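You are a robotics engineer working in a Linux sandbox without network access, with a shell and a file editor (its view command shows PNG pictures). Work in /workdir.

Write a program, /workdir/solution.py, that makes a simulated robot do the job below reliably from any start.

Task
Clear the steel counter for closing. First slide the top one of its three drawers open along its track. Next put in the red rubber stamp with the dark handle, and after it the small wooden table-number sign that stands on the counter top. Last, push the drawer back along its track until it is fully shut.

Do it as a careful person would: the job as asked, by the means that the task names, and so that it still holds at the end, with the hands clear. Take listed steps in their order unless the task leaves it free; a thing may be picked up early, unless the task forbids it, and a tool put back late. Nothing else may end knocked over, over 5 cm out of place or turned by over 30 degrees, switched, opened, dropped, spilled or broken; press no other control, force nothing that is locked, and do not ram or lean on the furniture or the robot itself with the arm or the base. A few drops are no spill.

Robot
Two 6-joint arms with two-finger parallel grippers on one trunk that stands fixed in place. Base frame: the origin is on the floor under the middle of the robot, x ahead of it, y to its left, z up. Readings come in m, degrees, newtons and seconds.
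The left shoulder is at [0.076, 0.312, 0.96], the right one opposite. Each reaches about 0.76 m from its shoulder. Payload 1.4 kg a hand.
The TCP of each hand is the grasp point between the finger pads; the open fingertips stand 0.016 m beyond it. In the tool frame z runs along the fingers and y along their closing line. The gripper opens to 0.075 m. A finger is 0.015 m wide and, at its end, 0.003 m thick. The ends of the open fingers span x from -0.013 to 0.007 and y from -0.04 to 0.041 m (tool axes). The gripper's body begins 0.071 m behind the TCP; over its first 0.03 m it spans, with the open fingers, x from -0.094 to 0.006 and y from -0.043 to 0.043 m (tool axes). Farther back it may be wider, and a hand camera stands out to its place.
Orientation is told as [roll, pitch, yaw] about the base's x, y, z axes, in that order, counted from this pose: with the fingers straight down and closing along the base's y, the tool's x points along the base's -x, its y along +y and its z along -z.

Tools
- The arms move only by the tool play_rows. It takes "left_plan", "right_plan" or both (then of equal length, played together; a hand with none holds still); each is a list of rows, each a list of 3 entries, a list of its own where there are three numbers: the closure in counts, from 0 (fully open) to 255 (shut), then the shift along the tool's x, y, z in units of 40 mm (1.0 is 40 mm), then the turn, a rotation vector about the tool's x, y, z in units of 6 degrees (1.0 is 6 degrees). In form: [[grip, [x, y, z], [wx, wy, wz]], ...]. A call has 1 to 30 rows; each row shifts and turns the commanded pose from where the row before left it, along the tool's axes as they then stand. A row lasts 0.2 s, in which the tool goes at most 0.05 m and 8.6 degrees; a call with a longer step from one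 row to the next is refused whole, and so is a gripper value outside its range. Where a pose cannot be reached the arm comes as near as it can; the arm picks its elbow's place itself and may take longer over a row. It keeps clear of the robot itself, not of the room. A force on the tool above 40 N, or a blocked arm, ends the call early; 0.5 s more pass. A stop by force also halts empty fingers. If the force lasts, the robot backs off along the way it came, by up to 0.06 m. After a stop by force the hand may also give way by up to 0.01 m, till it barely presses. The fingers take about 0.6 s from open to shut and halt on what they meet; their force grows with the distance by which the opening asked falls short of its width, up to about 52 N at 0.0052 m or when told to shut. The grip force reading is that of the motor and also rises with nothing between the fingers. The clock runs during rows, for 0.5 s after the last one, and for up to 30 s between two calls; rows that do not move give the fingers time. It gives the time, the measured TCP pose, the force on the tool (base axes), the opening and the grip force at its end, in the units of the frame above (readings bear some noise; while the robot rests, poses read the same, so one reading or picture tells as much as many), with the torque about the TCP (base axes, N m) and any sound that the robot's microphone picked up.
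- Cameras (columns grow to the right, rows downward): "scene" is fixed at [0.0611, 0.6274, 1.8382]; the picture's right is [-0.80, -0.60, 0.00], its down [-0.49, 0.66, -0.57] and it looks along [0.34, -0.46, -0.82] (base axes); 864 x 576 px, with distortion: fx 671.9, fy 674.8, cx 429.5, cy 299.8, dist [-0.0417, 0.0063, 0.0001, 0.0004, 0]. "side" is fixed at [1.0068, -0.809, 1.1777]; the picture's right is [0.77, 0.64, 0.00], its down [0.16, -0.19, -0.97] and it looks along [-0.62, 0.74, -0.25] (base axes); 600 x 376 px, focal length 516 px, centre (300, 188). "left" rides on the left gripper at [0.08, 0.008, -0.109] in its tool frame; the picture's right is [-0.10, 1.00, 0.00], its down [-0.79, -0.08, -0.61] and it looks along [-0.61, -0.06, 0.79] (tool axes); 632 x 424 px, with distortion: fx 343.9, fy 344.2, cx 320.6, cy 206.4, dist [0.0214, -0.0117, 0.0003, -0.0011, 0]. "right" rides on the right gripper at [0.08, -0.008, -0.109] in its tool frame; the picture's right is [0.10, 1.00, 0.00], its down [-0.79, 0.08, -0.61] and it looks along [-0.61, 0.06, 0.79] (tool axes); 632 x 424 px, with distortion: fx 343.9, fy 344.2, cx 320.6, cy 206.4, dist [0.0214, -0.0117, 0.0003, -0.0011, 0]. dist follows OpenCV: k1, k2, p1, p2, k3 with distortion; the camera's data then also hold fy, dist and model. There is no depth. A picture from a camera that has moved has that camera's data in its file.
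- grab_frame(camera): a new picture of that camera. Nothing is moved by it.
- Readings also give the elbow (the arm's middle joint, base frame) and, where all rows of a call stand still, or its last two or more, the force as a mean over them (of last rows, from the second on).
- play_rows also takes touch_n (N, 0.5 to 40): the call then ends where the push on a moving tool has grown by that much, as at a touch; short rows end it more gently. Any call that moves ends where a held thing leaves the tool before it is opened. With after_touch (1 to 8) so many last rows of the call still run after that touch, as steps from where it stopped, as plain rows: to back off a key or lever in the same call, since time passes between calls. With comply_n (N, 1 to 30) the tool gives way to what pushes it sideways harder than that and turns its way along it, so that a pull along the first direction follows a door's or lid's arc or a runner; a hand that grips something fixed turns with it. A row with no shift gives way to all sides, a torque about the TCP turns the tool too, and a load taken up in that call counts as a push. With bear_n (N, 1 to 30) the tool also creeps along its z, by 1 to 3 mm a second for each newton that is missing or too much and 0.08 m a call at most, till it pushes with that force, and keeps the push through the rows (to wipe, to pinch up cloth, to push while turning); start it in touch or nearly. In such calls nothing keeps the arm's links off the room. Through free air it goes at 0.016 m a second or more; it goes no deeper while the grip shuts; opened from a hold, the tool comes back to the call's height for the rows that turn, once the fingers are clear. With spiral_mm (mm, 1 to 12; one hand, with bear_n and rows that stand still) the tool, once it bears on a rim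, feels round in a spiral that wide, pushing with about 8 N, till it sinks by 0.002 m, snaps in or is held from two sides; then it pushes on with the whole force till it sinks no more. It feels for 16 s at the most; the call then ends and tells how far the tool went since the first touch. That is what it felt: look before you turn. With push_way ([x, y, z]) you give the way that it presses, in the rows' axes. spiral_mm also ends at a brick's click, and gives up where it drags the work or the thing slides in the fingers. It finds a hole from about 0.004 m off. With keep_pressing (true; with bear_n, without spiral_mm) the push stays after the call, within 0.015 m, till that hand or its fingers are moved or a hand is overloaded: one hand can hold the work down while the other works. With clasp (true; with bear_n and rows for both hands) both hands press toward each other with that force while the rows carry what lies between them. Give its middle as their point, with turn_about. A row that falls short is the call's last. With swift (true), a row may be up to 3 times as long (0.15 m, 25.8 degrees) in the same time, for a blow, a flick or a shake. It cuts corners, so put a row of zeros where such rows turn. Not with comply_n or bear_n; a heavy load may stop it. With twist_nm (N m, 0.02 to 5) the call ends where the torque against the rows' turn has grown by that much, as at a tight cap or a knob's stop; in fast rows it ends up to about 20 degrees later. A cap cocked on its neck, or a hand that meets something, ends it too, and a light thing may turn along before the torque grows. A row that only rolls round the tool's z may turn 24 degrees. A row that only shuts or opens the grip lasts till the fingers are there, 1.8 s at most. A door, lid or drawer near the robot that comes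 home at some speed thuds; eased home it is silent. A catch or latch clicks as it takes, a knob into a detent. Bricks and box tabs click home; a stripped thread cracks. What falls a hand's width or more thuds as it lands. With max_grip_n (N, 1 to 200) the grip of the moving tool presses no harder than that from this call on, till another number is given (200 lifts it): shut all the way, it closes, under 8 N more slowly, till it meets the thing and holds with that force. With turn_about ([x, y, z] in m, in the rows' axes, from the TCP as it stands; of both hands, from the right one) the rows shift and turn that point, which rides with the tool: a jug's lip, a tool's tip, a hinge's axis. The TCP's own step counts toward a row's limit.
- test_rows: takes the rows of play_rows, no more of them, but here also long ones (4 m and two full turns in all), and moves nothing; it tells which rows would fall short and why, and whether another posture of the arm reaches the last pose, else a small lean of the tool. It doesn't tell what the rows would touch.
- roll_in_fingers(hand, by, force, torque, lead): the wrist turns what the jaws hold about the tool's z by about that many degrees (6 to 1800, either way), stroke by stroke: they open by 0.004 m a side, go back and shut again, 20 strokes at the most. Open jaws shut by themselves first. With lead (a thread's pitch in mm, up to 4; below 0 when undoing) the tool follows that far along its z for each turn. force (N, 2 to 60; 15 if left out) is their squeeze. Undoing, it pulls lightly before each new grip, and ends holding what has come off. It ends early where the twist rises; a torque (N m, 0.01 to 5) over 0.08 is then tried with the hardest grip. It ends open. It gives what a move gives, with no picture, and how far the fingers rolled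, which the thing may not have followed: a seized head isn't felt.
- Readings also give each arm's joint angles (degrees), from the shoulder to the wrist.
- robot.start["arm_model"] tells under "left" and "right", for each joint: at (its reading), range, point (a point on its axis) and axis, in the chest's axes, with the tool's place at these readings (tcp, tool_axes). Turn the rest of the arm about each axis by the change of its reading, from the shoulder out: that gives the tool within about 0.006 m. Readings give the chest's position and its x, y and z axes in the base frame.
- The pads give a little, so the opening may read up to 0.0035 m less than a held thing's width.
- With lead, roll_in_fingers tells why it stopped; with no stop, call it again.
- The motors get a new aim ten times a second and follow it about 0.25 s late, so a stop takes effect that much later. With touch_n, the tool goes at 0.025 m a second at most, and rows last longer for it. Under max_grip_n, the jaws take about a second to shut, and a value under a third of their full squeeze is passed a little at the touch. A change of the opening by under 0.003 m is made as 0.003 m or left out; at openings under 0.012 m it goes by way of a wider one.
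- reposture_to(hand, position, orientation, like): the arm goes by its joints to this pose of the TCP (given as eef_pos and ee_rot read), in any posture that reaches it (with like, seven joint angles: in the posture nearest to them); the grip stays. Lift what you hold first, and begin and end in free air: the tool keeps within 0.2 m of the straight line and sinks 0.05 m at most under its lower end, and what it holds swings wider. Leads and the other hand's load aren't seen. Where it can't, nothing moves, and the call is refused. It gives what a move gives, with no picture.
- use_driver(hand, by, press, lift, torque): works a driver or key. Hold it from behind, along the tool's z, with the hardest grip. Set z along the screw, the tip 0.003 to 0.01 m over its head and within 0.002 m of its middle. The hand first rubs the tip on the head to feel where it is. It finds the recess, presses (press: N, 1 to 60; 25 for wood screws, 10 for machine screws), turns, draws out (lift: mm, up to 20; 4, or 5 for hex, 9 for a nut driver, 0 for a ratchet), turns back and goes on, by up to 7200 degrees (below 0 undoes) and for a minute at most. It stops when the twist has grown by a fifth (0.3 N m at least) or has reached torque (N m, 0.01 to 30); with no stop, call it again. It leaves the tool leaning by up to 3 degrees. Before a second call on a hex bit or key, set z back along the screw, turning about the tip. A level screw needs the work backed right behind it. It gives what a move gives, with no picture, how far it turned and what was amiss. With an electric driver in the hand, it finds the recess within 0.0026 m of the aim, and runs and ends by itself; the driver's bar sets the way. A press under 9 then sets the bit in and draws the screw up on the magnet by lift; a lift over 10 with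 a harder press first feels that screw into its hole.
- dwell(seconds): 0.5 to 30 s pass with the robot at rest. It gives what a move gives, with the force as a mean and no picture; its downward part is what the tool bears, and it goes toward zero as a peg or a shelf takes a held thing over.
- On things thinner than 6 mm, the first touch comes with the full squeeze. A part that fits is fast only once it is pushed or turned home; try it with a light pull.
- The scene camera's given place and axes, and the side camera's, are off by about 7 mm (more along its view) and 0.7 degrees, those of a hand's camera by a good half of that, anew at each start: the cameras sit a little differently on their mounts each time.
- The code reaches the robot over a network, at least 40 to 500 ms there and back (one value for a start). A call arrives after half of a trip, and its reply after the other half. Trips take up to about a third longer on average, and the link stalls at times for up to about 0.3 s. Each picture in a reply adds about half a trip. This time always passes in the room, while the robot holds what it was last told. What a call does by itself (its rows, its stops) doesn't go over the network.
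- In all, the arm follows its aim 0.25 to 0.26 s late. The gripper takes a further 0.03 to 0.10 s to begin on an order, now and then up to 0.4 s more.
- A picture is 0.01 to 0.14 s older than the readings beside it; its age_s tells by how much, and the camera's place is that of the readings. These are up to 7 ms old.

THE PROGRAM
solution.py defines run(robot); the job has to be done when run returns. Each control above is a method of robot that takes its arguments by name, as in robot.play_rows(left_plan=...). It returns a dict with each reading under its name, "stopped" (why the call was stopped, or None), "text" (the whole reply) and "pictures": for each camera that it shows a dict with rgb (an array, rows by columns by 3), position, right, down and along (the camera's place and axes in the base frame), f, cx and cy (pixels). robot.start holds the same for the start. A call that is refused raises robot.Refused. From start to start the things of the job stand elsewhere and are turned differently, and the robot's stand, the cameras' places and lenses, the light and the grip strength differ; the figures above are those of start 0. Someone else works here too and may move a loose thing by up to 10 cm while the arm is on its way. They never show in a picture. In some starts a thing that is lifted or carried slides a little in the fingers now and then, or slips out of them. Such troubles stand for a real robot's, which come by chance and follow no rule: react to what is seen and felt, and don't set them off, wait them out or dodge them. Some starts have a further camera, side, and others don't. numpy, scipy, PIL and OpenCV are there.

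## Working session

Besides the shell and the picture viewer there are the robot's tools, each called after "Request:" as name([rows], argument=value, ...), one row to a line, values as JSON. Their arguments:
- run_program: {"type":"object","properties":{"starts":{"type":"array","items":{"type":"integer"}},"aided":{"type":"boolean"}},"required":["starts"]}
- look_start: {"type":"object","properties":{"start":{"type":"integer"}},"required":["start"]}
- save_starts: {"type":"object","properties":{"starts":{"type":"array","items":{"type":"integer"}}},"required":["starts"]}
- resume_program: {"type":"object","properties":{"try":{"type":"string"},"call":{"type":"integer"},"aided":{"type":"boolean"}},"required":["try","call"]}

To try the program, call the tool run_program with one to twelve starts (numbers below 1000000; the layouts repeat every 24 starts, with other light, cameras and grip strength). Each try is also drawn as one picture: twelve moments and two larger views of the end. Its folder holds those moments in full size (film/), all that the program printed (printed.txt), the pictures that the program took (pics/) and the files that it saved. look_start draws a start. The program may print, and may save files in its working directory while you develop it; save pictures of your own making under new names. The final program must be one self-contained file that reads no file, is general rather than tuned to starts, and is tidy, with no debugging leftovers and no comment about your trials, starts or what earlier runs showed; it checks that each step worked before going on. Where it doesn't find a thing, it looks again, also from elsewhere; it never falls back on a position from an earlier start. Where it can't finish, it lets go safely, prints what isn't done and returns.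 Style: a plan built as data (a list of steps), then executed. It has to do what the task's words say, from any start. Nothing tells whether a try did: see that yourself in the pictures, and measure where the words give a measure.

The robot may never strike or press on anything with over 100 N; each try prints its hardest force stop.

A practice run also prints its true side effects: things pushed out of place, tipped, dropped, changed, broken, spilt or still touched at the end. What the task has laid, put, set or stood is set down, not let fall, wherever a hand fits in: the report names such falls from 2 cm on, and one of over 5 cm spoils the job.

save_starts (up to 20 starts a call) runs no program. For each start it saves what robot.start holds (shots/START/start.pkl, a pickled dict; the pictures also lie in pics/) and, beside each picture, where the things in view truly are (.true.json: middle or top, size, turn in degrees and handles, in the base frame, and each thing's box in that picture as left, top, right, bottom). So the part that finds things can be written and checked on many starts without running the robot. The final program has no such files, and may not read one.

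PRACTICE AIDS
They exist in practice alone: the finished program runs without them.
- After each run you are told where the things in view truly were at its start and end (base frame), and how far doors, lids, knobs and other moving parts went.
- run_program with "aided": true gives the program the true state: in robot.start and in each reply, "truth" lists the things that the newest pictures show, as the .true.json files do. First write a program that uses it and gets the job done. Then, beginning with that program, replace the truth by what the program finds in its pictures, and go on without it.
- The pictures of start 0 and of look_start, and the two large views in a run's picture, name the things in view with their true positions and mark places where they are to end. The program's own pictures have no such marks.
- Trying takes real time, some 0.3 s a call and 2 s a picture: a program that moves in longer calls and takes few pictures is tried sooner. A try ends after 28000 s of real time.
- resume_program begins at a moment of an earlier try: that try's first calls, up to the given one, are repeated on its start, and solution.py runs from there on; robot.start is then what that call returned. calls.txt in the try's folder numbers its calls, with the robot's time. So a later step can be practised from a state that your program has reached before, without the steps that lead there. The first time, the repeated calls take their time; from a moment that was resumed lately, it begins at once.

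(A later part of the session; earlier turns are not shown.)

View /workdir/runs/018_start2414/film.png

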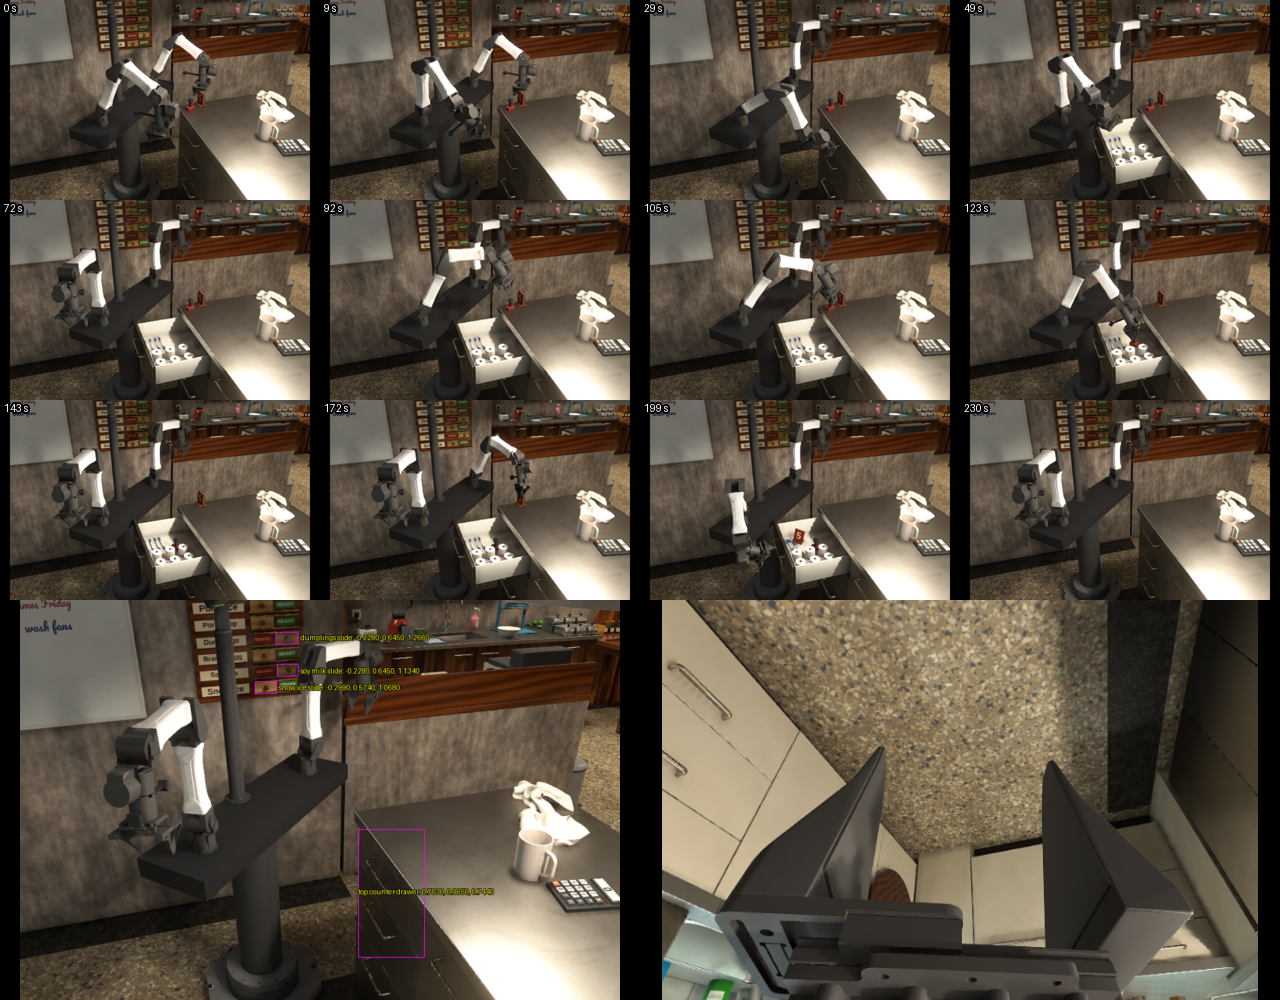

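```bash
cd /workdir; cat src/k_job.py
```

```text
# ---------------------------------------------------------------- the steps

WIDE_OPEN = 0.40
THING_GRIP, BAR_GRIP = 30, 200  # newtons
HARDEST_PUSH = 0.045  # how far the soft arm's aim may run ahead of a drawer that has stopped
TRUE_SHARE = 0.985  # how much of a hand's travel, as read, reaches the drawer; the rest bends the arm


def nearest_hand(room, point):
    return min(room.hands.values(), key=lambda hand: norm(point - hand.arm.base))


def toward_arm(hand, point):
    return unit((hand.arm.base - point) * [1, 1, 0])


def find_counter(room):
    """Finds the counter in the fixed pictures and confirms it from near by."""
    if room.belief:
        clear_hands(room)
    for place in counter_candidates([room.take_picture(name)[0] for name in room.fixed])[:3]:
        room.belief = Belief(place)
        for name in room.fixed + list(room.hands):
            room.look(name)
        counter = room.belief.counter
        hand = nearest_hand(room, place_of(counter, [0, -0.4, BAR_Z]))
        views = [room.look_at(hand, place_of(counter, [0, FRONT, BAR_Z - 0.02]), turned(counter, side), distance)
                 for side, distance in (([0, -1, 0.35], 0.36), ([-0.4, -1, 0.6], 0.3))]
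        if np.mean([view.quality for view in views if view and view.quality] or [0]) > 0.23:
            return
    raise Setback("the counter isn't found")


def take_handle(room, goal):
    """Grips the top drawer's handle in a way that lets it slide to the goal; gives the hand and its grip."""
    belief = room.belief
    plans = [(*plan_bar_grip(hand, belief.counter, belief.slid, goal), hand) for hand in room.hands.values()]
    grade, grip, hand = max(plans, key=lambda plan: plan[0])
    if grade < -0.1:
        raise Setback("no hand reaches the handle all the way")
    room.park(room.other(hand))
    hand.travel(belief.drawer @ backed(grip, BAR_STANDOFF), room.solids(hand), BAR_OPENING)
    room.look(hand.name)
    hand.settle(belief.drawer @ backed(grip, BAR_STANDOFF))
    hand.reach(belief.drawer @ grip)
    hand.set_grip(0, max_grip_n=BAR_GRIP)
    check_handle(room, hand)
    return hand


def check_handle(room, hand):
    """Makes sure that the handle is held; if it isn't, looks afresh where the drawer stands."""
    if abs(hand.opening - BAR_WIDTH) > 0.004:
        room.belief.set_slid(room.belief.slid, 0.05)
        leave_handle(room, hand)
        look_at_front(room, hand)
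        raise Setback("the handle isn't between the fingers")


def slide(room, hand, goal, step):
    """Moves the held drawer toward a goal; tells why the move ended early, or None."""
    belief, before = room.belief, hand.now[:3, 3]
    outward = turned(belief.counter, OUTWARD)
    sideways = hand.lag - (hand.lag @ outward) * outward
    why = hand.line(shifted(hand.now, (goal - belief.slid) * outward - sideways), step)
    slid = np.clip(belief.slid + TRUE_SHARE * (hand.now[:3, 3] - before) @ outward, 0, TRAVEL)
    belief.set_slid(0.0 if "click" in hand.heard and slid < 0.03 else slid, 0.005)
    check_handle(room, hand)
    return why


def look_at_front(room, hand):
    """Sees from above and aside how far the drawer stands out."""
    belief = room.belief
    room.look_at(hand, place_of(belief.drawer, [-0.1, FRONT, BAR_Z]), turned(belief.counter, [-0.5, -0.4, 1]), 0.28)


def leave_handle(room, hand):
    hand.ease()
    hand.withdraw(BAR_STANDOFF)
    room.look(hand.name)


def open_drawer(room):
    belief = room.belief
    goal = min(WIDE_OPEN, free_travel(belief.counter, 0.007))
    hand = take_handle(room, goal)
    for short, step in ((0.01, 0.015), (0.0, 0.005), (0.0, 0.005)):
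        if goal - belief.slid > 0.003:
            slide(room, hand, goal - short, step)
    leave_handle(room, hand)
    look_at_front(room, hand)
    for v, slant in ((-0.1, 0.3), (0.02, 1.0)):
        room.look_at(hand, place_of(belief.counter, [-0.03, v, ROLL_TOP]), turned(belief.counter, [0, -slant, 1]), 0.32)
    if belief.slid < goal - 0.03:
        raise Setback("the drawer hasn't come out far enough")


def calibrate_arms(room):
    """Has each hand look at the open drawer, which shows many edges, till the errors of its arm are known."""
    belief = room.belief
    for hand in room.hands.values():
        for share, side in ((0.15, [-0.6, -0.6, 1]), (0.8, [-1, 0.3, 0.7]), (0.7, [-0.5, 0, 1])) * 2:
            if not belief.is_calibrated(hand.name):
                room.park(room.other(hand))
                target = place_of(belief.counter, [-0.13, -share * belief.slid, RIM])
                room.look_at(hand, target, turned(belief.counter, side), 0.4)
                belief.enough_edges *= 0.85


def viewpoints(room, places, distance):
    """Surveys one picture after another: the fixed ones, then places (counter's frame) by hand from several sides."""
    clear_hands(room)
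    for name in room.fixed:
        yield room.survey(name)
    for swing in (0, 0.9, -0.9):
        for place in places:
            target = place_of(room.belief.counter, place)
            for hand in sorted(room.hands.values(), key=lambda hand: norm(target - hand.arm.base)):
                room.park(room.other(hand))
                view = room.look_at(hand, target, UP + 0.6 * rot(2, swing) @ toward_arm(hand, target), distance)
                if view:
                    yield view
                    break


def find_thing(room, thing):
    places = [[-0.1, 0.15, TOP + 0.04], [0.05, 0.2, TOP + 0.04], [-0.1, 0.32, TOP + 0.04]]
    places += [[-0.05, -0.08, ROLL_TOP]] * thing.may_lie
    if thing.pose is not None:
        places.insert(0, place_of(inverse(room.belief.counter), thing.centre))
    if not any(thing in view.things for view in viewpoints(room, places, 0.32)):
        thing.may_lie, thing.level = True, None
        raise Setback(f"the {thing.name} isn't in sight")


def choose_transfer(room, thing, later):
    """Plans a transfer that spares the room which a later thing needs; looks further into the drawer if it is tight."""
    views = viewpoints(room, [[u, -0.05, ROLL_TOP] for u in (-0.1, 0.09)], 0.28)
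    for good_enough in (0.2, 0.05, -0.05):
        clear_hands(room)
        if later and later.level == TOP:
            level, thing.level = thing.level, None
            following = plan_transfer(room, later)
            thing.level = level
            transfer = plan_transfer(room, thing, following.needed_room())
        else:
            following = transfer = plan_transfer(room, thing)
        if transfer.grade > good_enough and (following.grade > good_enough or good_enough < 0):
            return transfer
        list(islice(views, 4))
    raise Setback(f"no hand can take the {thing.name} to a free place in the drawer")


def pick_up(room, transfer):
    """Closes in on the thing in stages, with a look at each, then grips and lifts it."""
    hand, thing, hold = transfer.hand, transfer.thing, transfer.hold
    room.park(room.other(hand))
    before = thing.centre
    room.look_at(hand, before, UP + 0.5 * toward_arm(hand, before), 0.28)
    if norm(thing.centre - before) > 0.03:
        transfer.choose()
        if transfer.grade < 0.15:
            raise Setback(f"the {thing.name} has moved")
    transfer.adjust()
    hand.travel(backed(transfer.grasp, FAR_STANDOFF), room.solids(hand), hold.opening(SPARE_TO_TAKE))
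    for standoff, allowed in ((NEAR_STANDOFF, 0.03), (0.0, 0.012)):
        before = thing.centre
        if thing not in room.survey(hand.name).things and norm(before - thing.lost_at) > 0.015:
            thing.lost_at = before
            raise Setback(f"the {thing.name} doesn't show where it was")
        if norm(thing.centre - before) > allowed:
            raise Setback(f"the {thing.name} has moved")
        transfer.adjust()
        if transfer.grade < -0.1:
            raise Setback(f"there is no room round the {thing.name}")
        hand.reach(backed(transfer.grasp, standoff))
    hand.set_grip(0, max_grip_n=THING_GRIP)
    if not hold.width - 0.008 < hand.opening < hold.width + 0.004:
        raise Setback(f"the fingers have missed the {thing.name}")
    transfer.take()
    room.transfer, before = transfer, place_of(transfer.in_hand, hold.point)
    hand.line(shifted(hand.now, (CARRY_LEVEL - transfer.taken_from) * UP), 0.01)
    check_load(room)
    if norm(place_of(transfer.in_hand, hold.point) - before) > 0.015:
        put_back(room)
        raise Setback(f"the {thing.name} has slid in the fingers")


def check_load(room):
    """Makes sure that the thing is still held, and sees how it sits in the fingers."""
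    transfer = room.transfer
    hand, thing = transfer.hand, transfer.thing
    if not hand.is_loaded:
        room.transfer, thing.may_lie = None, True
        hand.load, hand.way_out = hand.load[:0], transfer.hold.opening(SPARE_TO_LEAVE)
        raise Setback(f"the {thing.name} has slipped out of the fingers")
    view, screens = room.look(hand.name), room.screens(thing, FLOOR)
    upward, play = hand.now[2, :3], np.array([0.005, 0.001, 0.005, 0.1, 0.2])

    def poses(x):
        """From rows of [shift in the tool's axes, swing between the pads, turn about the vertical]."""
        return hand.now @ nudge(np.c_[x[:, :3], x[:, 3:4] * [0, 1, 0] + x[:, 4:] * upward]) @ transfer.in_hand

    to_beat = max(0.3, thing.shape.match(view, poses(np.zeros((1, 5))), 0.0008, screens)[0] + 0.03)
    for sag, scale in ((0.0, np.array([1, 1, 1, 0.1, 1])), (0.055, np.array([5, 1, 5, 3, 1]))):
        steps = play * np.minimum(scale, 1.5)
        seeds = RNG.normal(size=(600, 5)) * steps * 1.5 * RNG.random((600, 1))
        seeds[:, :3] -= RNG.random((600, 1)) * sag * upward
        T, match = thing.shape.fit(view, poses, seeds, steps * 250, play * scale, screens)
        if match > to_beat and unscreened(view.eye, apply(T, thing.shape.skin), screens).mean() > 0.7:
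            transfer.hold_at(inverse(hand.now) @ T)
        to_beat = max(to_beat, match) + 0.08


def check_way(room, why):
    """Makes sure after a move that the held thing can still go to its spot."""
    transfer = room.transfer
    check_load(room)
    transfer.adjust()
    if why or transfer.grade < -0.12:
        raise Setback(f"the {transfer.thing.name} can't go on: {why or 'there is no room for it'}")


def set_down(room):
    """Carries the held thing over the drawer, lowers it onto its spot and lets go."""
    transfer = room.transfer
    hand, thing = transfer.hand, transfer.thing
    transfer.adjust()
    if transfer.grade < 0.05 or transfer.misses:
        transfer.choose()
    if transfer.grade < -0.12 or transfer.misses > 2:
        put_back(room)
        raise Setback(f"there is no place for the {thing.name} as it is held")
    check_way(room, hand.travel(transfer.way_in[0], room.solids(hand), may_stop=True))
    above, low, _, _ = transfer.way_in
    trail = [above]
    try:
        check_way(room, hand.settle(above, 0.004) or hand.line(low, 0.015))
        _, low, hover, spot = transfer.way_in
        trail.append(low)
        why = hand.settle(low, 0.003) or hand.line(hover, 0.006) or hand.settle(hover) or hand.touch_down(spot[2, 3])
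        if hand.now[2, 3] > spot[2, 3] + min(0.009 + 0.005 * transfer.misses, 0.018) or not hand.is_loaded:
            transfer.spared = np.vstack([transfer.spared, transfer.choice[2:4]])
            transfer.misses += 1
            hand.line(hover, 0.006)
            check_way(room, why or "it doesn't get down")
    except Setback:
        for T in reversed(trail):
            hand.line(T, 0.01)
        raise
    let_go(room, transfer.level)
    if thing not in room.survey(hand.name).things:
        thing.may_lie = True
        find_thing(room, thing)


def let_go(room, level):
    transfer, room.transfer = room.transfer, None
    hand, thing = transfer.hand, transfer.thing
    thing.pose, thing.level, thing.last_level = hand.now @ transfer.in_hand, level, level
    hand.load, hand.way_out = hand.load[:0], transfer.hold.opening(SPARE_TO_LEAVE)
    hand.withdraw(LEAVING_STANDOFF)


def put_in(room, name, later=None):
    thing = room.things[name]
    if not room.transfer:
        find_thing(room, thing)
        if thing.level == TOP:
            pick_up(room, choose_transfer(room, thing, room.things.get(later)))
    if room.transfer:
        set_down(room)
    if thing.level == TOP or apply(thing.pose, thing.shape.vertices)[:, 2].max() > UNDERSIDE:
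        raise Setback(f"the {name} isn't inside the drawer")


def shut_drawer(room):
    """Eases the drawer home and presses on till its catch takes."""
    belief = room.belief
    hand = take_handle(room, 0.0)
    if belief.slid > 0.04:
        slide(room, hand, 0.03, 0.012)
    inward, enough = -turned(belief.counter, OUTWARD), HARDEST_PUSH
    why = slide(room, hand, 0.0, 0.004)
    for _ in range(15):
        if "click" in hand.heard:
            enough = max(hand.lag @ inward, 0.006) + 0.004
        if why or hand.lag @ inward > enough:
            break
        why = slide(room, hand, belief.slid - 0.005, 0.004)
    leave_handle(room, hand)
    counter = belief.counter
    room.look_at(hand, place_of(counter, [-0.1, FRONT, BAR_Z]), turned(counter, [-0.6, -1, 0.6]), 0.25)
    if belief.slid > 0.004:
        raise Setback("the drawer still stands open")


def put_back(room):
    """Sets a thing that is still held down where it was taken."""
    transfer = room.transfer
    if transfer:
        hand, level = transfer.hand, transfer.taken_from
        spot = shifted(transfer.rest, level * UP) @ inverse(transfer.in_hand)
        above = shifted(spot, (CARRY_LEVEL - level) * UP)
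        is_away = norm((spot - hand.now)[:2, 3]) > 0.03
        if is_away and (hand.travel(above, room.solids(hand), may_stop=True) or hand.settle(above)):
            check_load(room)
            raise Setback("the way back is blocked")
        hand.line(shifted(spot, 0.008 * UP), 0.008)
        hand.touch_down(spot[2, 3])
        let_go(room, level)


def put_down_here(room):
    """Sets a thing that is still held down on what is under it."""
    if room.transfer:
        hand = room.transfer.hand
        for _ in range(20):
            before = hand.now[2, 3]
            if hand.line(shifted(hand.now, -0.02 * UP), 0.005) or before - hand.now[2, 3] < 0.005:
                break
        hand.ease()
        let_go(room, None)


def clear_hands(room):
    for hand in room.hands.values():
        room.park(hand)


# ---------------------------------------------------------------- the plan

@dataclass
class Step:
    title: str
    action: callable
    arguments: tuple = ()
    attempts: int = 3


PLAN = [
    Step("find the counter", find_counter, attempts=2),
    Step("slide the top drawer open", open_drawer),
    Step("calibrate the arms", calibrate_arms),
    Step("put the stamp into the drawer", put_in, ("stamp", "sign"), attempts=7),
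    Step("put the sign into the drawer", put_in, ("sign",), attempts=7),
    Step("push the drawer shut", shut_drawer),
    Step("draw the hands clear", clear_hands),
]
RETREAT = [
    Step("put back what is held", put_back),
    Step("put down what is held", put_down_here),
    Step("draw the hands clear", clear_hands),
]


def carry_out(room, step):
    """Tries a step till it has worked or its attempts are used up; tells whether it has worked."""
    for _ in range(step.attempts):
        try:
            for hand in room.hands.values():
                hand.withdraw()
            step.action(room, *step.arguments)
            return True
        except (Setback, room.robot.Refused) as setback:
            print(f"{step.title}: {setback}")
    return False


def run(robot):
    room = Room(robot)
    for done, step in enumerate(PLAN):
        if not carry_out(room, step):
            for way_out in RETREAT:
                carry_out(room, way_out)
            print("Not done: " + "; ".join(left.title for left in PLAN[done:]) + ".")
            return
    print("The stamp and the sign are in the top drawer, and it is shut.")
```

```bash
cd /workdir; cat src/i_plan.py src/c_arm.py; ls runs/018_start2414 runs/018_start2414/pics | tail -70
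```

```text
# ---------------------------------------------------------------- choosing poses
# A grade is 1 where there is ample room, 0 where a pose is just possible and below 0 where it isn't.

BAR_OPENING = 0.042  # the jaws' opening on the way onto the handle and off it
BAR_DEPTH = 0.003  # how far the grasp point goes past the middle of the bar
BAR_STANDOFF, FAR_STANDOFF, NEAR_STANDOFF, LEAVING_STANDOFF = 0.055, 0.11, 0.05, 0.07
SPARE_TO_TAKE, SPARE_TO_LEAVE = 0.036, 0.02  # how much wider than a thing the jaws open
CARRY_LEVEL, HOVER = TOP + 0.04, 0.022
DOWNWARD = np.array([[0.0, 1, 0], [1, 0, 0], [0, 0, -1]])  # fingers down, closing along x


def weakest(*grades):
    """Joins grades so that the worst one counts most."""
    grades = np.minimum(np.array(np.broadcast_arrays(*grades)), 1.0)
    return grades.min(0) - 0.15 * (1 - grades.mean(0))


def grade_stop(hand, T, opening, solids, touched=lambda solid: False):
    """Grades of tool poses; the fingertips may come near the solids that are to be touched."""
    spheres, q = hand_spheres(opening), hand.arm.solve(T)
    tips, rest = spheres[spheres[:, 2] > -0.02], spheres[spheres[:, 2] <= -0.02]
    tips_gap = gap_to([s for s in solids if not touched(s)] + [PLATE], apply(T, tips[:, :3]), tips[:, 3])
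    return [(hand.arm.room(q) - MARGIN / 2) / 0.25, (hand.arm.clearance(q, rest, solids) - 0.004) / 0.025,
            (tips_gap - 0.003) / 0.015]


def bar_grips(x):
    """Tool poses in the drawer's frame from rows of [dip, slant, place on the bar, side]."""
    dip, slant, place, side = x.T
    along = np.stack([np.sin(slant) * np.cos(dip), np.cos(slant) * np.cos(dip), -np.sin(dip)], -1)
    closing = unit(np.cross(along, [1, 0, 0])) * np.where(side < 0, -1, 1)[:, None]
    at = np.stack([place, 0 * place, 0 * place + BAR_Z], -1)
    return pose(tool_axes(along, closing), at + BAR_DEPTH * along)


def plan_bar_grip(hand, counter, start, end):
    """The grade and the tool pose (drawer's frame) for sliding the drawer from start to end."""
    stops = [(start, BAR_STANDOFF), (start, 0), ((start + end) / 2, 0), (end, 0), (end, BAR_STANDOFF)]

    def grade(x):
        grades = [(0.062 - np.abs(x[:, 2])) / 0.035, (1.0 - np.abs(x[:, 1])) / 0.55, (1.25 - np.abs(x[:, 0])) / 0.6]
        pressed_home = hand.arm.solve(drawer_frame(counter, -0.03) @ bar_grips(x))
        grades.append(0.3 + hand.arm.room(pressed_home) / 0.4)
        for slid, back in stops:
            drawer = drawer_frame(counter, slid)
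            solids = counter_boxes(counter) + other_handles(counter) + drawer_boxes(drawer)[:1]
            grades += grade_stop(hand, drawer @ backed(bar_grips(x), back), BAR_OPENING, solids, lambda solid: True)
        return weakest(*grades)

    seeds = RNG.uniform([-0.2, -0.9, -0.055, -1], [1.2, 0.9, 0.055, 1], (600, 4))
    best, grades = climb(grade, seeds, [0.15, 0.15, 0.01, 0], rounds=6, keep=12)
    return grades[0], bar_grips(best)[0]


def plan_look(hand, target, side, distance, solids, leeway=0.5):
    """The grade and the tool pose for seeing a target from about one side and distance."""
    base = tool_axes(-np.asarray(side), np.cross(side, [0.3, 0.5, 0.1]))

    def poses(x):
        sight = base @ rotm(x[:, :3] * [1, 1, 0]) @ rot(2, x[:, 2])
        R = sight @ tool_axes(GAZE, [0, 1, 0]).T
        return pose(R, target - sight[:, :, 2] * (distance * (1 + x[:, 3:])) - R @ EYE)

    def grade(x):
        T = poses(x)
        q, eye = hand.arm.solve(T), place_of(T, EYE)
        ray = eye[:, None] + (target - eye)[:, None] * np.linspace(0, 1 - 0.06 / distance, 12)[:, None]
        off = norm(x[:, :2]) / leeway + np.abs(x[:, 3]) / 0.5
        return weakest((hand.arm.room(q) - MARGIN) / 0.15, gap_to(solids, ray) / 0.02 + 0.3, 1 - 0.4 * off,
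                       (hand.arm.clearance(q, hand.shape(), solids) - 0.02) / 0.03) - 0.03 * norm(q - hand.posture)

    seeds = RNG.uniform([-leeway, -leeway, -np.pi, -0.3], [leeway, leeway, np.pi, 0.4], (800, 4))
    best, grades = climb(grade, seeds, [0.15, 0.15, 0.3, 0.08], rounds=5, keep=10)
    return grades[0], poses(best)[0]


class Transfer:
    """A way for one hand to take a thing by one hold and to set it down on a level in the drawer.

    It is chosen as [bearing of the jaws, tilt] at the thing and [u, v, bearing, tuck] in the drawer,
    where tuck is how far the thing goes in along the floor.
    """

    STEPS = np.array([0.15, 0.1, 0.015, 0.015, 0.2, 0.01])

    def __init__(self, room, hand, thing, hold, level, spared):
        self.room, self.hand, self.thing, self.hold, self.level = room, hand, thing, hold, level
        self.spared = spared  # points [u, v] in the drawer that it had better keep away from
        self.choice, self.grade = np.zeros(6), -np.inf
        self.misses = 0  # how often the thing hasn't got down to its spot
        self.rest = self.in_hand = None  # once it is held: how it rested, and its pose in the tool's frame
        self.taken_from = None  # the level that it stood on

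    def grasps(self, x):
        """Tool poses on the thing, its poses once the jaws have squared it, and how far askew the jaws come."""
        thing, R = self.thing, rot(2, x[:, 0]) @ DOWNWARD @ rot(1, x[:, 1])
        point = place_of(thing.pose, self.hold.point)
        normal = unit((R[..., 1] @ thing.pose[:3, :3] * self.hold.axes) @ thing.pose[:3, :3].T + 1e-9)
        squared = nudge(np.outer(x[:, 0] - bearing_of(normal), [0, 0, 0, 0, 0, 1]), point) @ thing.pose
        at = point + max(0, thing.level + 0.022 - point[2]) * UP + 0.003 * R[..., 0]
        return pose(R, at), squared, np.arccos(np.clip(dot(normal, R[..., 1]), -1, 1)) + np.abs(normal[:, 2])

    def carried(self, x):
        if self.in_hand is not None:
            return self.rest[None], self.in_hand[None]
        grasp, squared, _ = self.grasps(x)
        return shifted(squared, -self.thing.level * UP), inverse(grasp) @ squared

    def ways_in(self, x):
        """Tool poses above the drawer, low in it, over the spot and on the spot."""
        drawer, (rest, in_hand) = self.room.belief.drawer, self.carried(x)
        grip = rest @ inverse(in_hand)
        grip = pose(rot(2, -bearing_of(grip[:, :, 1])) @ grip[:, :3, :3], grip[:, :3, 3] * UP)
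        spot, out = drawer @ level_pose(x[:, 2:5], self.level) @ grip, np.maximum(x[:, 5:], 0) * turned(drawer, OUTWARD)
        return [shifted(spot, s) for s in (out + (CARRY_LEVEL - self.level) * UP, out + HOVER * UP, HOVER * UP, 0)]

    def grade_grasp(self, x, solids):
        grasp, _, askew = self.grasps(x)
        opening, level = self.hold.opening(SPARE_TO_TAKE), self.thing.level
        spheres = hand_spheres(opening)
        own_gap = gap_to(self.thing.solids(), apply(grasp, spheres[:, :3]), spheres[:, 3])
        grades = [self.hold.merit, (own_gap + 0.003) / 0.008, 1.2 * (1 - askew / self.hold.leeway),
                  (1.35 - np.abs(x[:, 1])) / 0.9]
        marks = apply(self.thing.pose, self.thing.shape.skin[::6])
        for standoff in (FAR_STANDOFF, NEAR_STANDOFF):
            eyes = apply(backed(grasp, standoff), [EYE])
            grades.append(0.35 + 0.8 * unscreened(eyes, marks, self.room.standing(but=self.thing)).mean(-1))
        for T in (backed(grasp, FAR_STANDOFF), grasp, shifted(grasp, (CARRY_LEVEL - level) * UP)):
            grades += grade_stop(self.hand, T, opening, solids, lambda solid: solid.top < level + 0.002)
        return grades

    def grade_way_in(self, x, solids):
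        def bears(solid):
            return solid.top < self.level + 0.002

        above, low, _, spot = self.ways_in(x)
        in_hand, drawer = self.carried(x)[1], self.room.belief.drawer
        grades = [1 - np.abs(x[:, 5]) / 0.15, (HALF_INSIDE - np.abs(x[:, 2])) / 0.03, (x[:, 3] - INSIDE_V[0]) / 0.03]
        for T in (shifted(low, 0.06 * UP), shifted(low, 0.12 * UP), low, spot):
            skin = apply(T @ in_hand, self.thing.shape.skin)
            grades.append((gap_to([s for s in solids if not bears(s)], skin) - 0.002) / 0.02)
        for T in (above, shifted(low, 0.09 * UP), low, spot, backed(spot, LEAVING_STANDOFF)):
            grades += grade_stop(self.hand, T, self.hold.opening(SPARE_TO_LEAVE), solids, bears)
        eyes = apply(backed(spot, LEAVING_STANDOFF), [EYE])
        grades.append(0.6 + 0.5 * unscreened(eyes, skin[:, ::6], self.room.furniture()).mean(-1))
        if self.level > FLOOR:
            overhang = self.room.contents.pens(drawer).distance(skin * [1, 1, 0]).max(1)
            grades.append((0.012 - overhang) / 0.015)
        return grades

    def grades(self, x, solids):
        value = weakest(*self.grade_way_in(x, solids), *(self.grade_grasp(x, solids) if self.in_hand is None else []))
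        apart = norm(x[:, None, 2:4] - self.spared).min(1, initial=0.08) / 0.08
        return np.minimum(value, value * (0.3 + 0.7 * apart) * (1.0 if self.level == FLOOR else 0.3))

    def choose(self, to_beat=-0.3):
        """Searches the whole range, unless no grasp has a grade above to_beat."""
        solids = self.room.solids(self.hand, but=self.thing)
        grasps = grid(np.radians(np.arange(0, 360, 10)), np.radians(np.arange(-70, 71, 10)))
        if self.in_hand is None:
            grades = weakest(*self.grade_grasp(grasps, solids))
            if grades.max() < to_beat:
                self.grade = -np.inf
                return
            grasps = grasps[grades > min(grades.max() - 0.2, 0.1)]
        spots = RNG.uniform([-HALF_INSIDE, INSIDE_V[0], 0, -0.03],
                            [HALF_INSIDE, self.room.belief.slid + 0.04, 2 * np.pi, 0.05], (20000, 4))
        seeds = np.c_[grasps[RNG.integers(len(grasps), size=len(spots))], spots]
        above, _, _, spot = self.ways_in(seeds)
        reach = np.minimum(*(self.hand.arm.room(self.hand.arm.solve(T)) for T in (above, spot)))
        under = spot[:, None, :3, 3] * [1, 1, 0] + self.level * UP
        bare = gap_to([s for s in solids if s.top > self.level + 0.002], under)
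        promise = np.minimum(np.minimum(reach / 0.12, bare / 0.025), 1) + 0.1 * RNG.random(len(seeds))
        seeds = np.vstack([self.choice, seeds[np.argsort(-promise)[:900]]])
        pool, values = climb(lambda x: self.grades(x, solids), seeds, self.STEPS, rounds=14, keep=10)
        self.choice, self.grade = pool[0], values[0]

    def adjust(self):
        """Fits the choice to what has been seen since, changing it as little as will do."""
        solids, old = self.room.solids(self.hand, but=self.thing), self.choice
        seeds = old + RNG.normal(size=(80, 6)) * self.STEPS * np.linspace(0, 1, 80)[:, None]
        pool, _ = climb(lambda x: self.grades(x, solids) - 0.04 * norm((x - old) / self.STEPS),
                        seeds, self.STEPS / 3, rounds=3, keep=8)
        self.choice, self.grade = pool[0], self.grades(pool[:1], solids)[0]

    def take(self):
        """Notes that the jaws have closed on the thing."""
        squared, tool = self.grasps(self.choice[None])[1][0], self.hand.now
        aside = (place_of(squared, self.hold.point) - tool[:3, 3]) @ tool[:3, 1]
        self.rest, self.taken_from = shifted(squared, -self.thing.level * UP), self.thing.level
        self.hold_at(inverse(tool) @ shifted(squared, -aside * tool[:3, 1]))
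        self.thing.level = self.hand.way_out = None

    def hold_at(self, in_hand):
        skin = apply(in_hand, self.thing.shape.skin)
        self.in_hand, self.hand.load = in_hand, np.c_[skin, np.full(len(skin), 0.002)]

    @property
    def grasp(self):
        return self.grasps(self.choice[None])[0][0]

    @property
    def way_in(self):
        return [T[0] for T in self.ways_in(self.choice[None])]

    def needed_room(self):
        """Points of the thing and of the low parts of the hand at the spot, in the drawer's frame."""
        skin = apply(self.carried(self.choice[None])[1][0], self.thing.shape.skin)
        points = np.vstack([skin, hand_spheres(self.hold.opening(SPARE_TO_LEAVE))[:, :3]])
        points = apply(inverse(self.room.belief.drawer) @ self.way_in[-1], points)
        return points[points[:, 2] < FLOOR + 0.11, :2]


def plan_transfer(room, thing, spared=np.zeros((0, 2))):
    """The best transfer of a thing: onto bare floor, or onto the pens where no hand gets at the floor."""
    best = None
    for level in (FLOOR, PEN_TOP):
        for hold in thing.holds:
            for hand in room.hands.values():
                to_beat = max(best.grade, -0.3) if best else -0.3
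                transfer = Transfer(room, hand, thing, hold, level, spared)
                transfer.choose(to_beat if level == FLOOR else to_beat / 0.3)
                if best is None or transfer.grade > best.grade:
                    best = transfer
    return best


# ---------------------------------------------------------------- arm kinematics and paths

FULL_OPENING = 0.075
MARGIN = np.radians(4)  # the least room that a planned pose leaves to a joint's end


def beads(a, b, radius, count):
    return np.c_[np.linspace(a, b, count), np.full(count, radius)]


PLATE = Box([-0.09, -0.45, 0.79], [0.161, 0.45, 0.85])
TRUNK = [PLATE, Box([-0.09, -0.09, 0], [0.09, 0.09, 0.8]), Box([-0.09, -0.04, 0.8], [0.0, 0.04, 1.8]),
         Box([-1, -1, 0], [-0.15, 1, 2])]  # the last one is the unseen room behind the robot
UPPER_ARM = np.vstack([beads([0, 0, 0.03], [0, 0, 0.21], 0.042, 5), [[0, 0, 0.264, 0.055]]])
FOREARM = np.vstack([beads([0, 0, 0.06], [0.2, 0, 0.06], 0.036, 6), [[0.245, 0, 0.06, 0.042]]])
WRIST = np.array([[0.04, 0, 0.04, 0.03], [0.074, 0, 0.045, 0.036], [0.074, 0, 0.07, 0.036]])
PALM = np.vstack([
    beads([-0.044, 0, -0.17], [-0.044, 0, -0.115], 0.032, 3),
    np.c_[grid([-0.078, -0.044, -0.01], [-0.03, 0, 0.03], [-0.083]), np.full(9, 0.02)],
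    beads([0.0, 0, -0.14], [0.06, 0, -0.128], 0.012, 4), [[0.088, 0, -0.12, 0.024]]])
FINGER = np.array([  # y counts from the pad
    [0.002, 0.001, 0.012, 0.005], [-0.007, 0.001, 0.012, 0.005], [0.001, 0.002, 0.0, 0.006],
    [-0.011, 0.002, 0.0, 0.006], [0.0, 0.004, -0.015, 0.007], [-0.02, 0.004, -0.015, 0.007],
    [-0.002, 0.007, -0.033, 0.01], [-0.03, 0.007, -0.033, 0.01], [-0.004, 0.011, -0.058, 0.014],
    [-0.03, 0.011, -0.058, 0.014], [-0.055, 0.011, -0.058, 0.014], [-0.085, 0.013, -0.066, 0.014]])


def hand_spheres(opening):
    finger = FINGER + [0, opening / 2, 0, 0]
    return np.vstack([PALM, finger, finger * [1, -1, 1, 1]])


class Kinematics:
    """Closed-form kinematics of one arm: a yaw, three pitches, a side swing and a roll.

    An error is [six joint offsets, a shift]; the offsets leave the grasp point true at HOME.
    """

    AHEAD = np.array([[0.0, 0, 1], [0, 1, 0], [-1, 0, 0]])
    HOME = np.radians([0, 27, 3, 60, 0, 0])
    EXACT = np.zeros(9)

    def __init__(self, model, chest):
        joints = [0, 1, 3, 4, 5, 6]
        point, axis = np.array(model["point"])[joints], np.array(model["axis"])[joints]
        centre = point[4] + axis[4] * ((point[5] - point[4]) @ axis[4])
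        self.base = np.r_[point[0, :2], point[1, 2]] + chest
        self.offset = norm((point[1] - point[0])[:2])
        self.upper, self.fore = norm(point[2] - point[1]), norm(point[3] - point[2])
        self.wrist = norm(centre - point[3])
        self.grasp = np.array(model["tool_axes"]) @ (model["tcp"] - centre)
        turn = np.arccos(unit(point[2] - point[1]) @ unit(point[3] - point[2]))
        self.square = turn - np.radians(model["at"][3] - 90)  # the elbow's turn where it reads 90
        self.limits = np.radians(np.array(model["range"])[joints] - [[0], [0], [90], [0], [90], [0]])
        self.limits[0] = np.radians([-140, 140])
        self.limits[2, 0] = np.radians(12) - self.square  # clear of the stretched elbow
        self.error = self.EXACT

    def chain(self, q, base):
        upper = pose(rot(2, q[..., 0]), base) @ pose(rot(1, q[..., 1]), [self.offset, 0, 0])
        fore = upper @ pose(rot(1, q[..., 2]), [0, 0, self.upper])
        wrist = fore @ pose(rot(1, q[..., 3]), rot(1, self.square) @ UP * self.fore)
        hand = wrist @ pose(rot(2, q[..., 4]) @ rot(0, q[..., 5]) @ self.AHEAD, [self.wrist, 0, 0])
        return upper, fore, wrist, hand @ pose(p=self.grasp)

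    def foot(self, error):
        true, read = (self.chain(self.HOME + e[..., :6], self.base)[3] for e in (error, self.EXACT))
        return self.base + (read - true)[..., :3, 3] + error[..., 6:9]

    def links(self, q, error=None):
        """Frames of the upper arm, forearm, wrist and tool at the motors' angles."""
        error = self.error if error is None else error
        return self.chain(q + error[..., :6], self.foot(error))

    def tool(self, q, error=None):
        return self.links(q, error)[3]

    def solve(self, T, error=None):
        """The motors' angles for tool poses."""
        error = self.error if error is None else error
        w = place_of(T, -self.grasp) - self.foot(error)
        yaw = np.arctan2(w[..., 1], w[..., 0])
        M = rot(2, -yaw) @ T[..., :3, :3] @ self.AHEAD.T
        pitch = np.arctan2(-M[..., 2, 0], M[..., 0, 0])
        out = norm(w[..., :2]) - self.offset - self.wrist * np.cos(pitch)
        rise = w[..., 2] + self.wrist * np.sin(pitch)
        a, b, c = self.upper, self.fore, np.hypot(out, rise)
        shoulder = np.arctan2(out, rise) - np.arccos(np.clip((a * a + c * c - b * b) / (2 * a * c), -1, 1))
        elbow = np.arccos(np.clip((c * c - a * a - b * b) / (2 * a * b), -1, 1)) - self.square
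        swing, roll = np.arcsin(np.clip(M[..., 1, 0], -1, 1)), np.arctan2(-M[..., 1, 2], M[..., 1, 1])
        return np.stack([yaw, shoulder, elbow, pitch - shoulder - elbow, swing, roll], -1) - error[:6]

    def room(self, q):
        """The least angle that is left to a joint's end."""
        return np.minimum(q - self.limits[:, 0], self.limits[:, 1] - q).min(-1)

    def spheres(self, q, in_hand):
        parts = [UPPER_ARM, FOREARM, WRIST, in_hand]
        centres = np.concatenate([apply(T, s[:, :3]) for T, s in zip(self.links(q), parts)], -2)
        return centres, np.concatenate([s[:, 3] for s in parts])

    def gaps(self, q, in_hand, obstacles):
        """The arm's distances from each obstacle, the trunk, its upper arm, its own foot and its own yaw axis."""
        centres, radii = self.spheres(q, in_hand)
        gaps = [gap_to([solid], centres, radii) for solid in obstacles + TRUNK]
        outer = len(UPPER_ARM) + len(FOREARM)
        for k in range(4):
            apart = norm(centres[..., outer:, :] - centres[..., k:k + 1, :])
            gaps.append((apart - radii[outer:]).min(-1) - radii[k])
        gaps.append((norm(centres[..., outer:, :] - self.base + 0.06 * UP) - radii[outer:]).min(-1) - 0.06)
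        gaps.append(dot(centres[..., outer + 1, :] - self.base, rot(2, q[..., 0])[..., 0]) - 0.06)
        return np.array(gaps)

    def clearance(self, q, in_hand, obstacles):
        return self.gaps(q, in_hand, obstacles).min(0)

    def route(self, start, goal, in_hand, obstacles):
        """Tool poses along a free way between two postures, or None. A random tree grows from each end."""
        ends = np.array([start, goal])
        end_gaps, end_poses = self.gaps(ends, in_hand, obstacles), self.tool(ends)
        end_gaps = np.minimum(end_gaps, np.maximum(end_gaps.min(0), 0.007)) - 0.003

        def leg(a, b):
            return np.linspace(a, b, 2 + int(np.abs(b - a).max() / 0.035))

        def free_part(a, b):
            """The last free posture on the way from a to b, or None where all of the way is free."""
            q = leg(a, b)
            from_ends = np.abs(q[:, None] - ends).max(-1)
            needed = np.minimum(wanted, (end_gaps[:, None] + widening * from_ends).min(-1))
            blocked = (self.gaps(q, in_hand, obstacles) < needed).any(0)
            return q[max(0, np.argmax(blocked) - 2)] if blocked.any() else None

        def grow(tree, target):
            branch = min(tree, key=lambda branch: norm(branch[-1] - target))
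            stop = free_part(branch[-1], target)
            tree.append(branch + [target if stop is None else stop])
            return stop is None

        def somewhere(T, spread):
            """A posture near the direct way, or one with the tool drawn back and raised from a pose."""
            aside = RNG.normal(size=6) * RNG.random() * spread
            out = RNG.uniform(0, 0.3) * UP - RNG.uniform(0, 0.15) * T[:3, 2] + 0.1 * aside[:3]
            q = start + RNG.random() * (goal - start) + aside if RNG.random() < 0.6 else self.solve(shifted(T, out))
            return np.clip(q, self.limits[:, 0] + MARGIN, self.limits[:, 1] - MARGIN)

        def shortened(nodes):
            """Cuts the corners of a way, from its last posture to its first."""
            nodes, way = np.vstack([leg(a, b)[:-1:4] for a, b in zip(nodes, nodes[1:])] + nodes[-1:]), []
            while len(nodes) > 1:
                k = next((k for k, q in enumerate(nodes[:-2]) if free_part(q, nodes[-1]) is None), len(nodes) - 2)
                nodes, way = nodes[:k + 1], [leg(nodes[k], nodes[-1])] + way
            return np.vstack(way)

        for wanted, widening in ((0.035, 0.06), (0.025, 0.03), (0.015, 0.012), (0.005, 0.0)):
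            trees, ways = ([[start]], [[goal]]), []
            if free_part(start, goal) is None:
                return self.tool(leg(start, goal))
            for k in range(200):
                grow(trees[k % 2], somewhere(end_poses[k % 2], 0.3 + k / 200))
                if grow(trees[1 - k % 2], trees[k % 2][-1][-1]):
                    ways.append(shortened(trees[0][-1] + trees[1][-1][::-1]))
                if len(ways) == 3:
                    break
            if ways:
                return self.tool(min(ways, key=len))
        return None


def between(A, B, shares):
    """Poses on the straight way from A to B."""
    shares = np.asarray(shares, float)[:, None]
    R = A[:3, :3] @ rotm(shares * rotv(A[:3, :3].T @ B[:3, :3]))
    return pose(R, A[:3, 3] + shares * (B[:3, 3] - A[:3, 3]))


def paced(poses, step):
    """One pose a row along a chain of poses, starting and ending gently."""
    poses = np.array(poses)
    moves = inverse(poses[:-1]) @ poses[1:]
    rows = np.maximum(norm(moves[:, :3, 3]) / step, norm(rotv(moves[:, :3, :3])) / min(0.12, 5 * step))
    marks = np.r_[0, np.cumsum(rows + 1e-6)]
    count = int(marks[-1] + 2.2)
    speeds = np.minimum(1, 0.4 * np.minimum(np.arange(1, count + 1), np.arange(count, 0, -1)))
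    at = np.interp(np.cumsum(speeds) / speeds.sum() * marks[-1], marks, np.arange(len(poses)))
    index = np.minimum(at.astype(int), len(poses) - 2)
    return np.array([between(poses[k], poses[k + 1], [s - k])[0] for k, s in zip(index, at)])


000_left.json
000_left.png
000_right.json
000_right.png
000_scene.json
000_scene.png
000_side.json
000_side.png
001_scene.json
001_scene.png
002_side.json
002_side.png
003_scene.json
003_scene.png
004_side.json
004_side.png
005_left.json
005_left.png
006_right.json
006_right.png
009_right.json
009_right.png
011_right.json
011_right.png
016_right.json
016_right.png
030_right.json
030_right.png
034_right.json
034_right.png
037_right.json
037_right.png
039_right.json
039_right.png
044_left.json
044_left.png
047_scene.json
047_scene.png
050_right.json
050_right.png
054_right.json
054_right.png
060_right.json
060_right.png
066_right.json
066_right.png
069_right.json
069_right.png
073_right.json
073_right.png
087_right.json
087_right.png
091_scene.json
091_scene.png
094_left.json
094_left.png
097_left.json
097_left.png
101_left.json
101_left.png
107_left.json
107_left.png
114_scene.json
114_scene.png
117_right.json
117_right.png
131_right.json
131_right.png
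135_right.json
135_right.png
```

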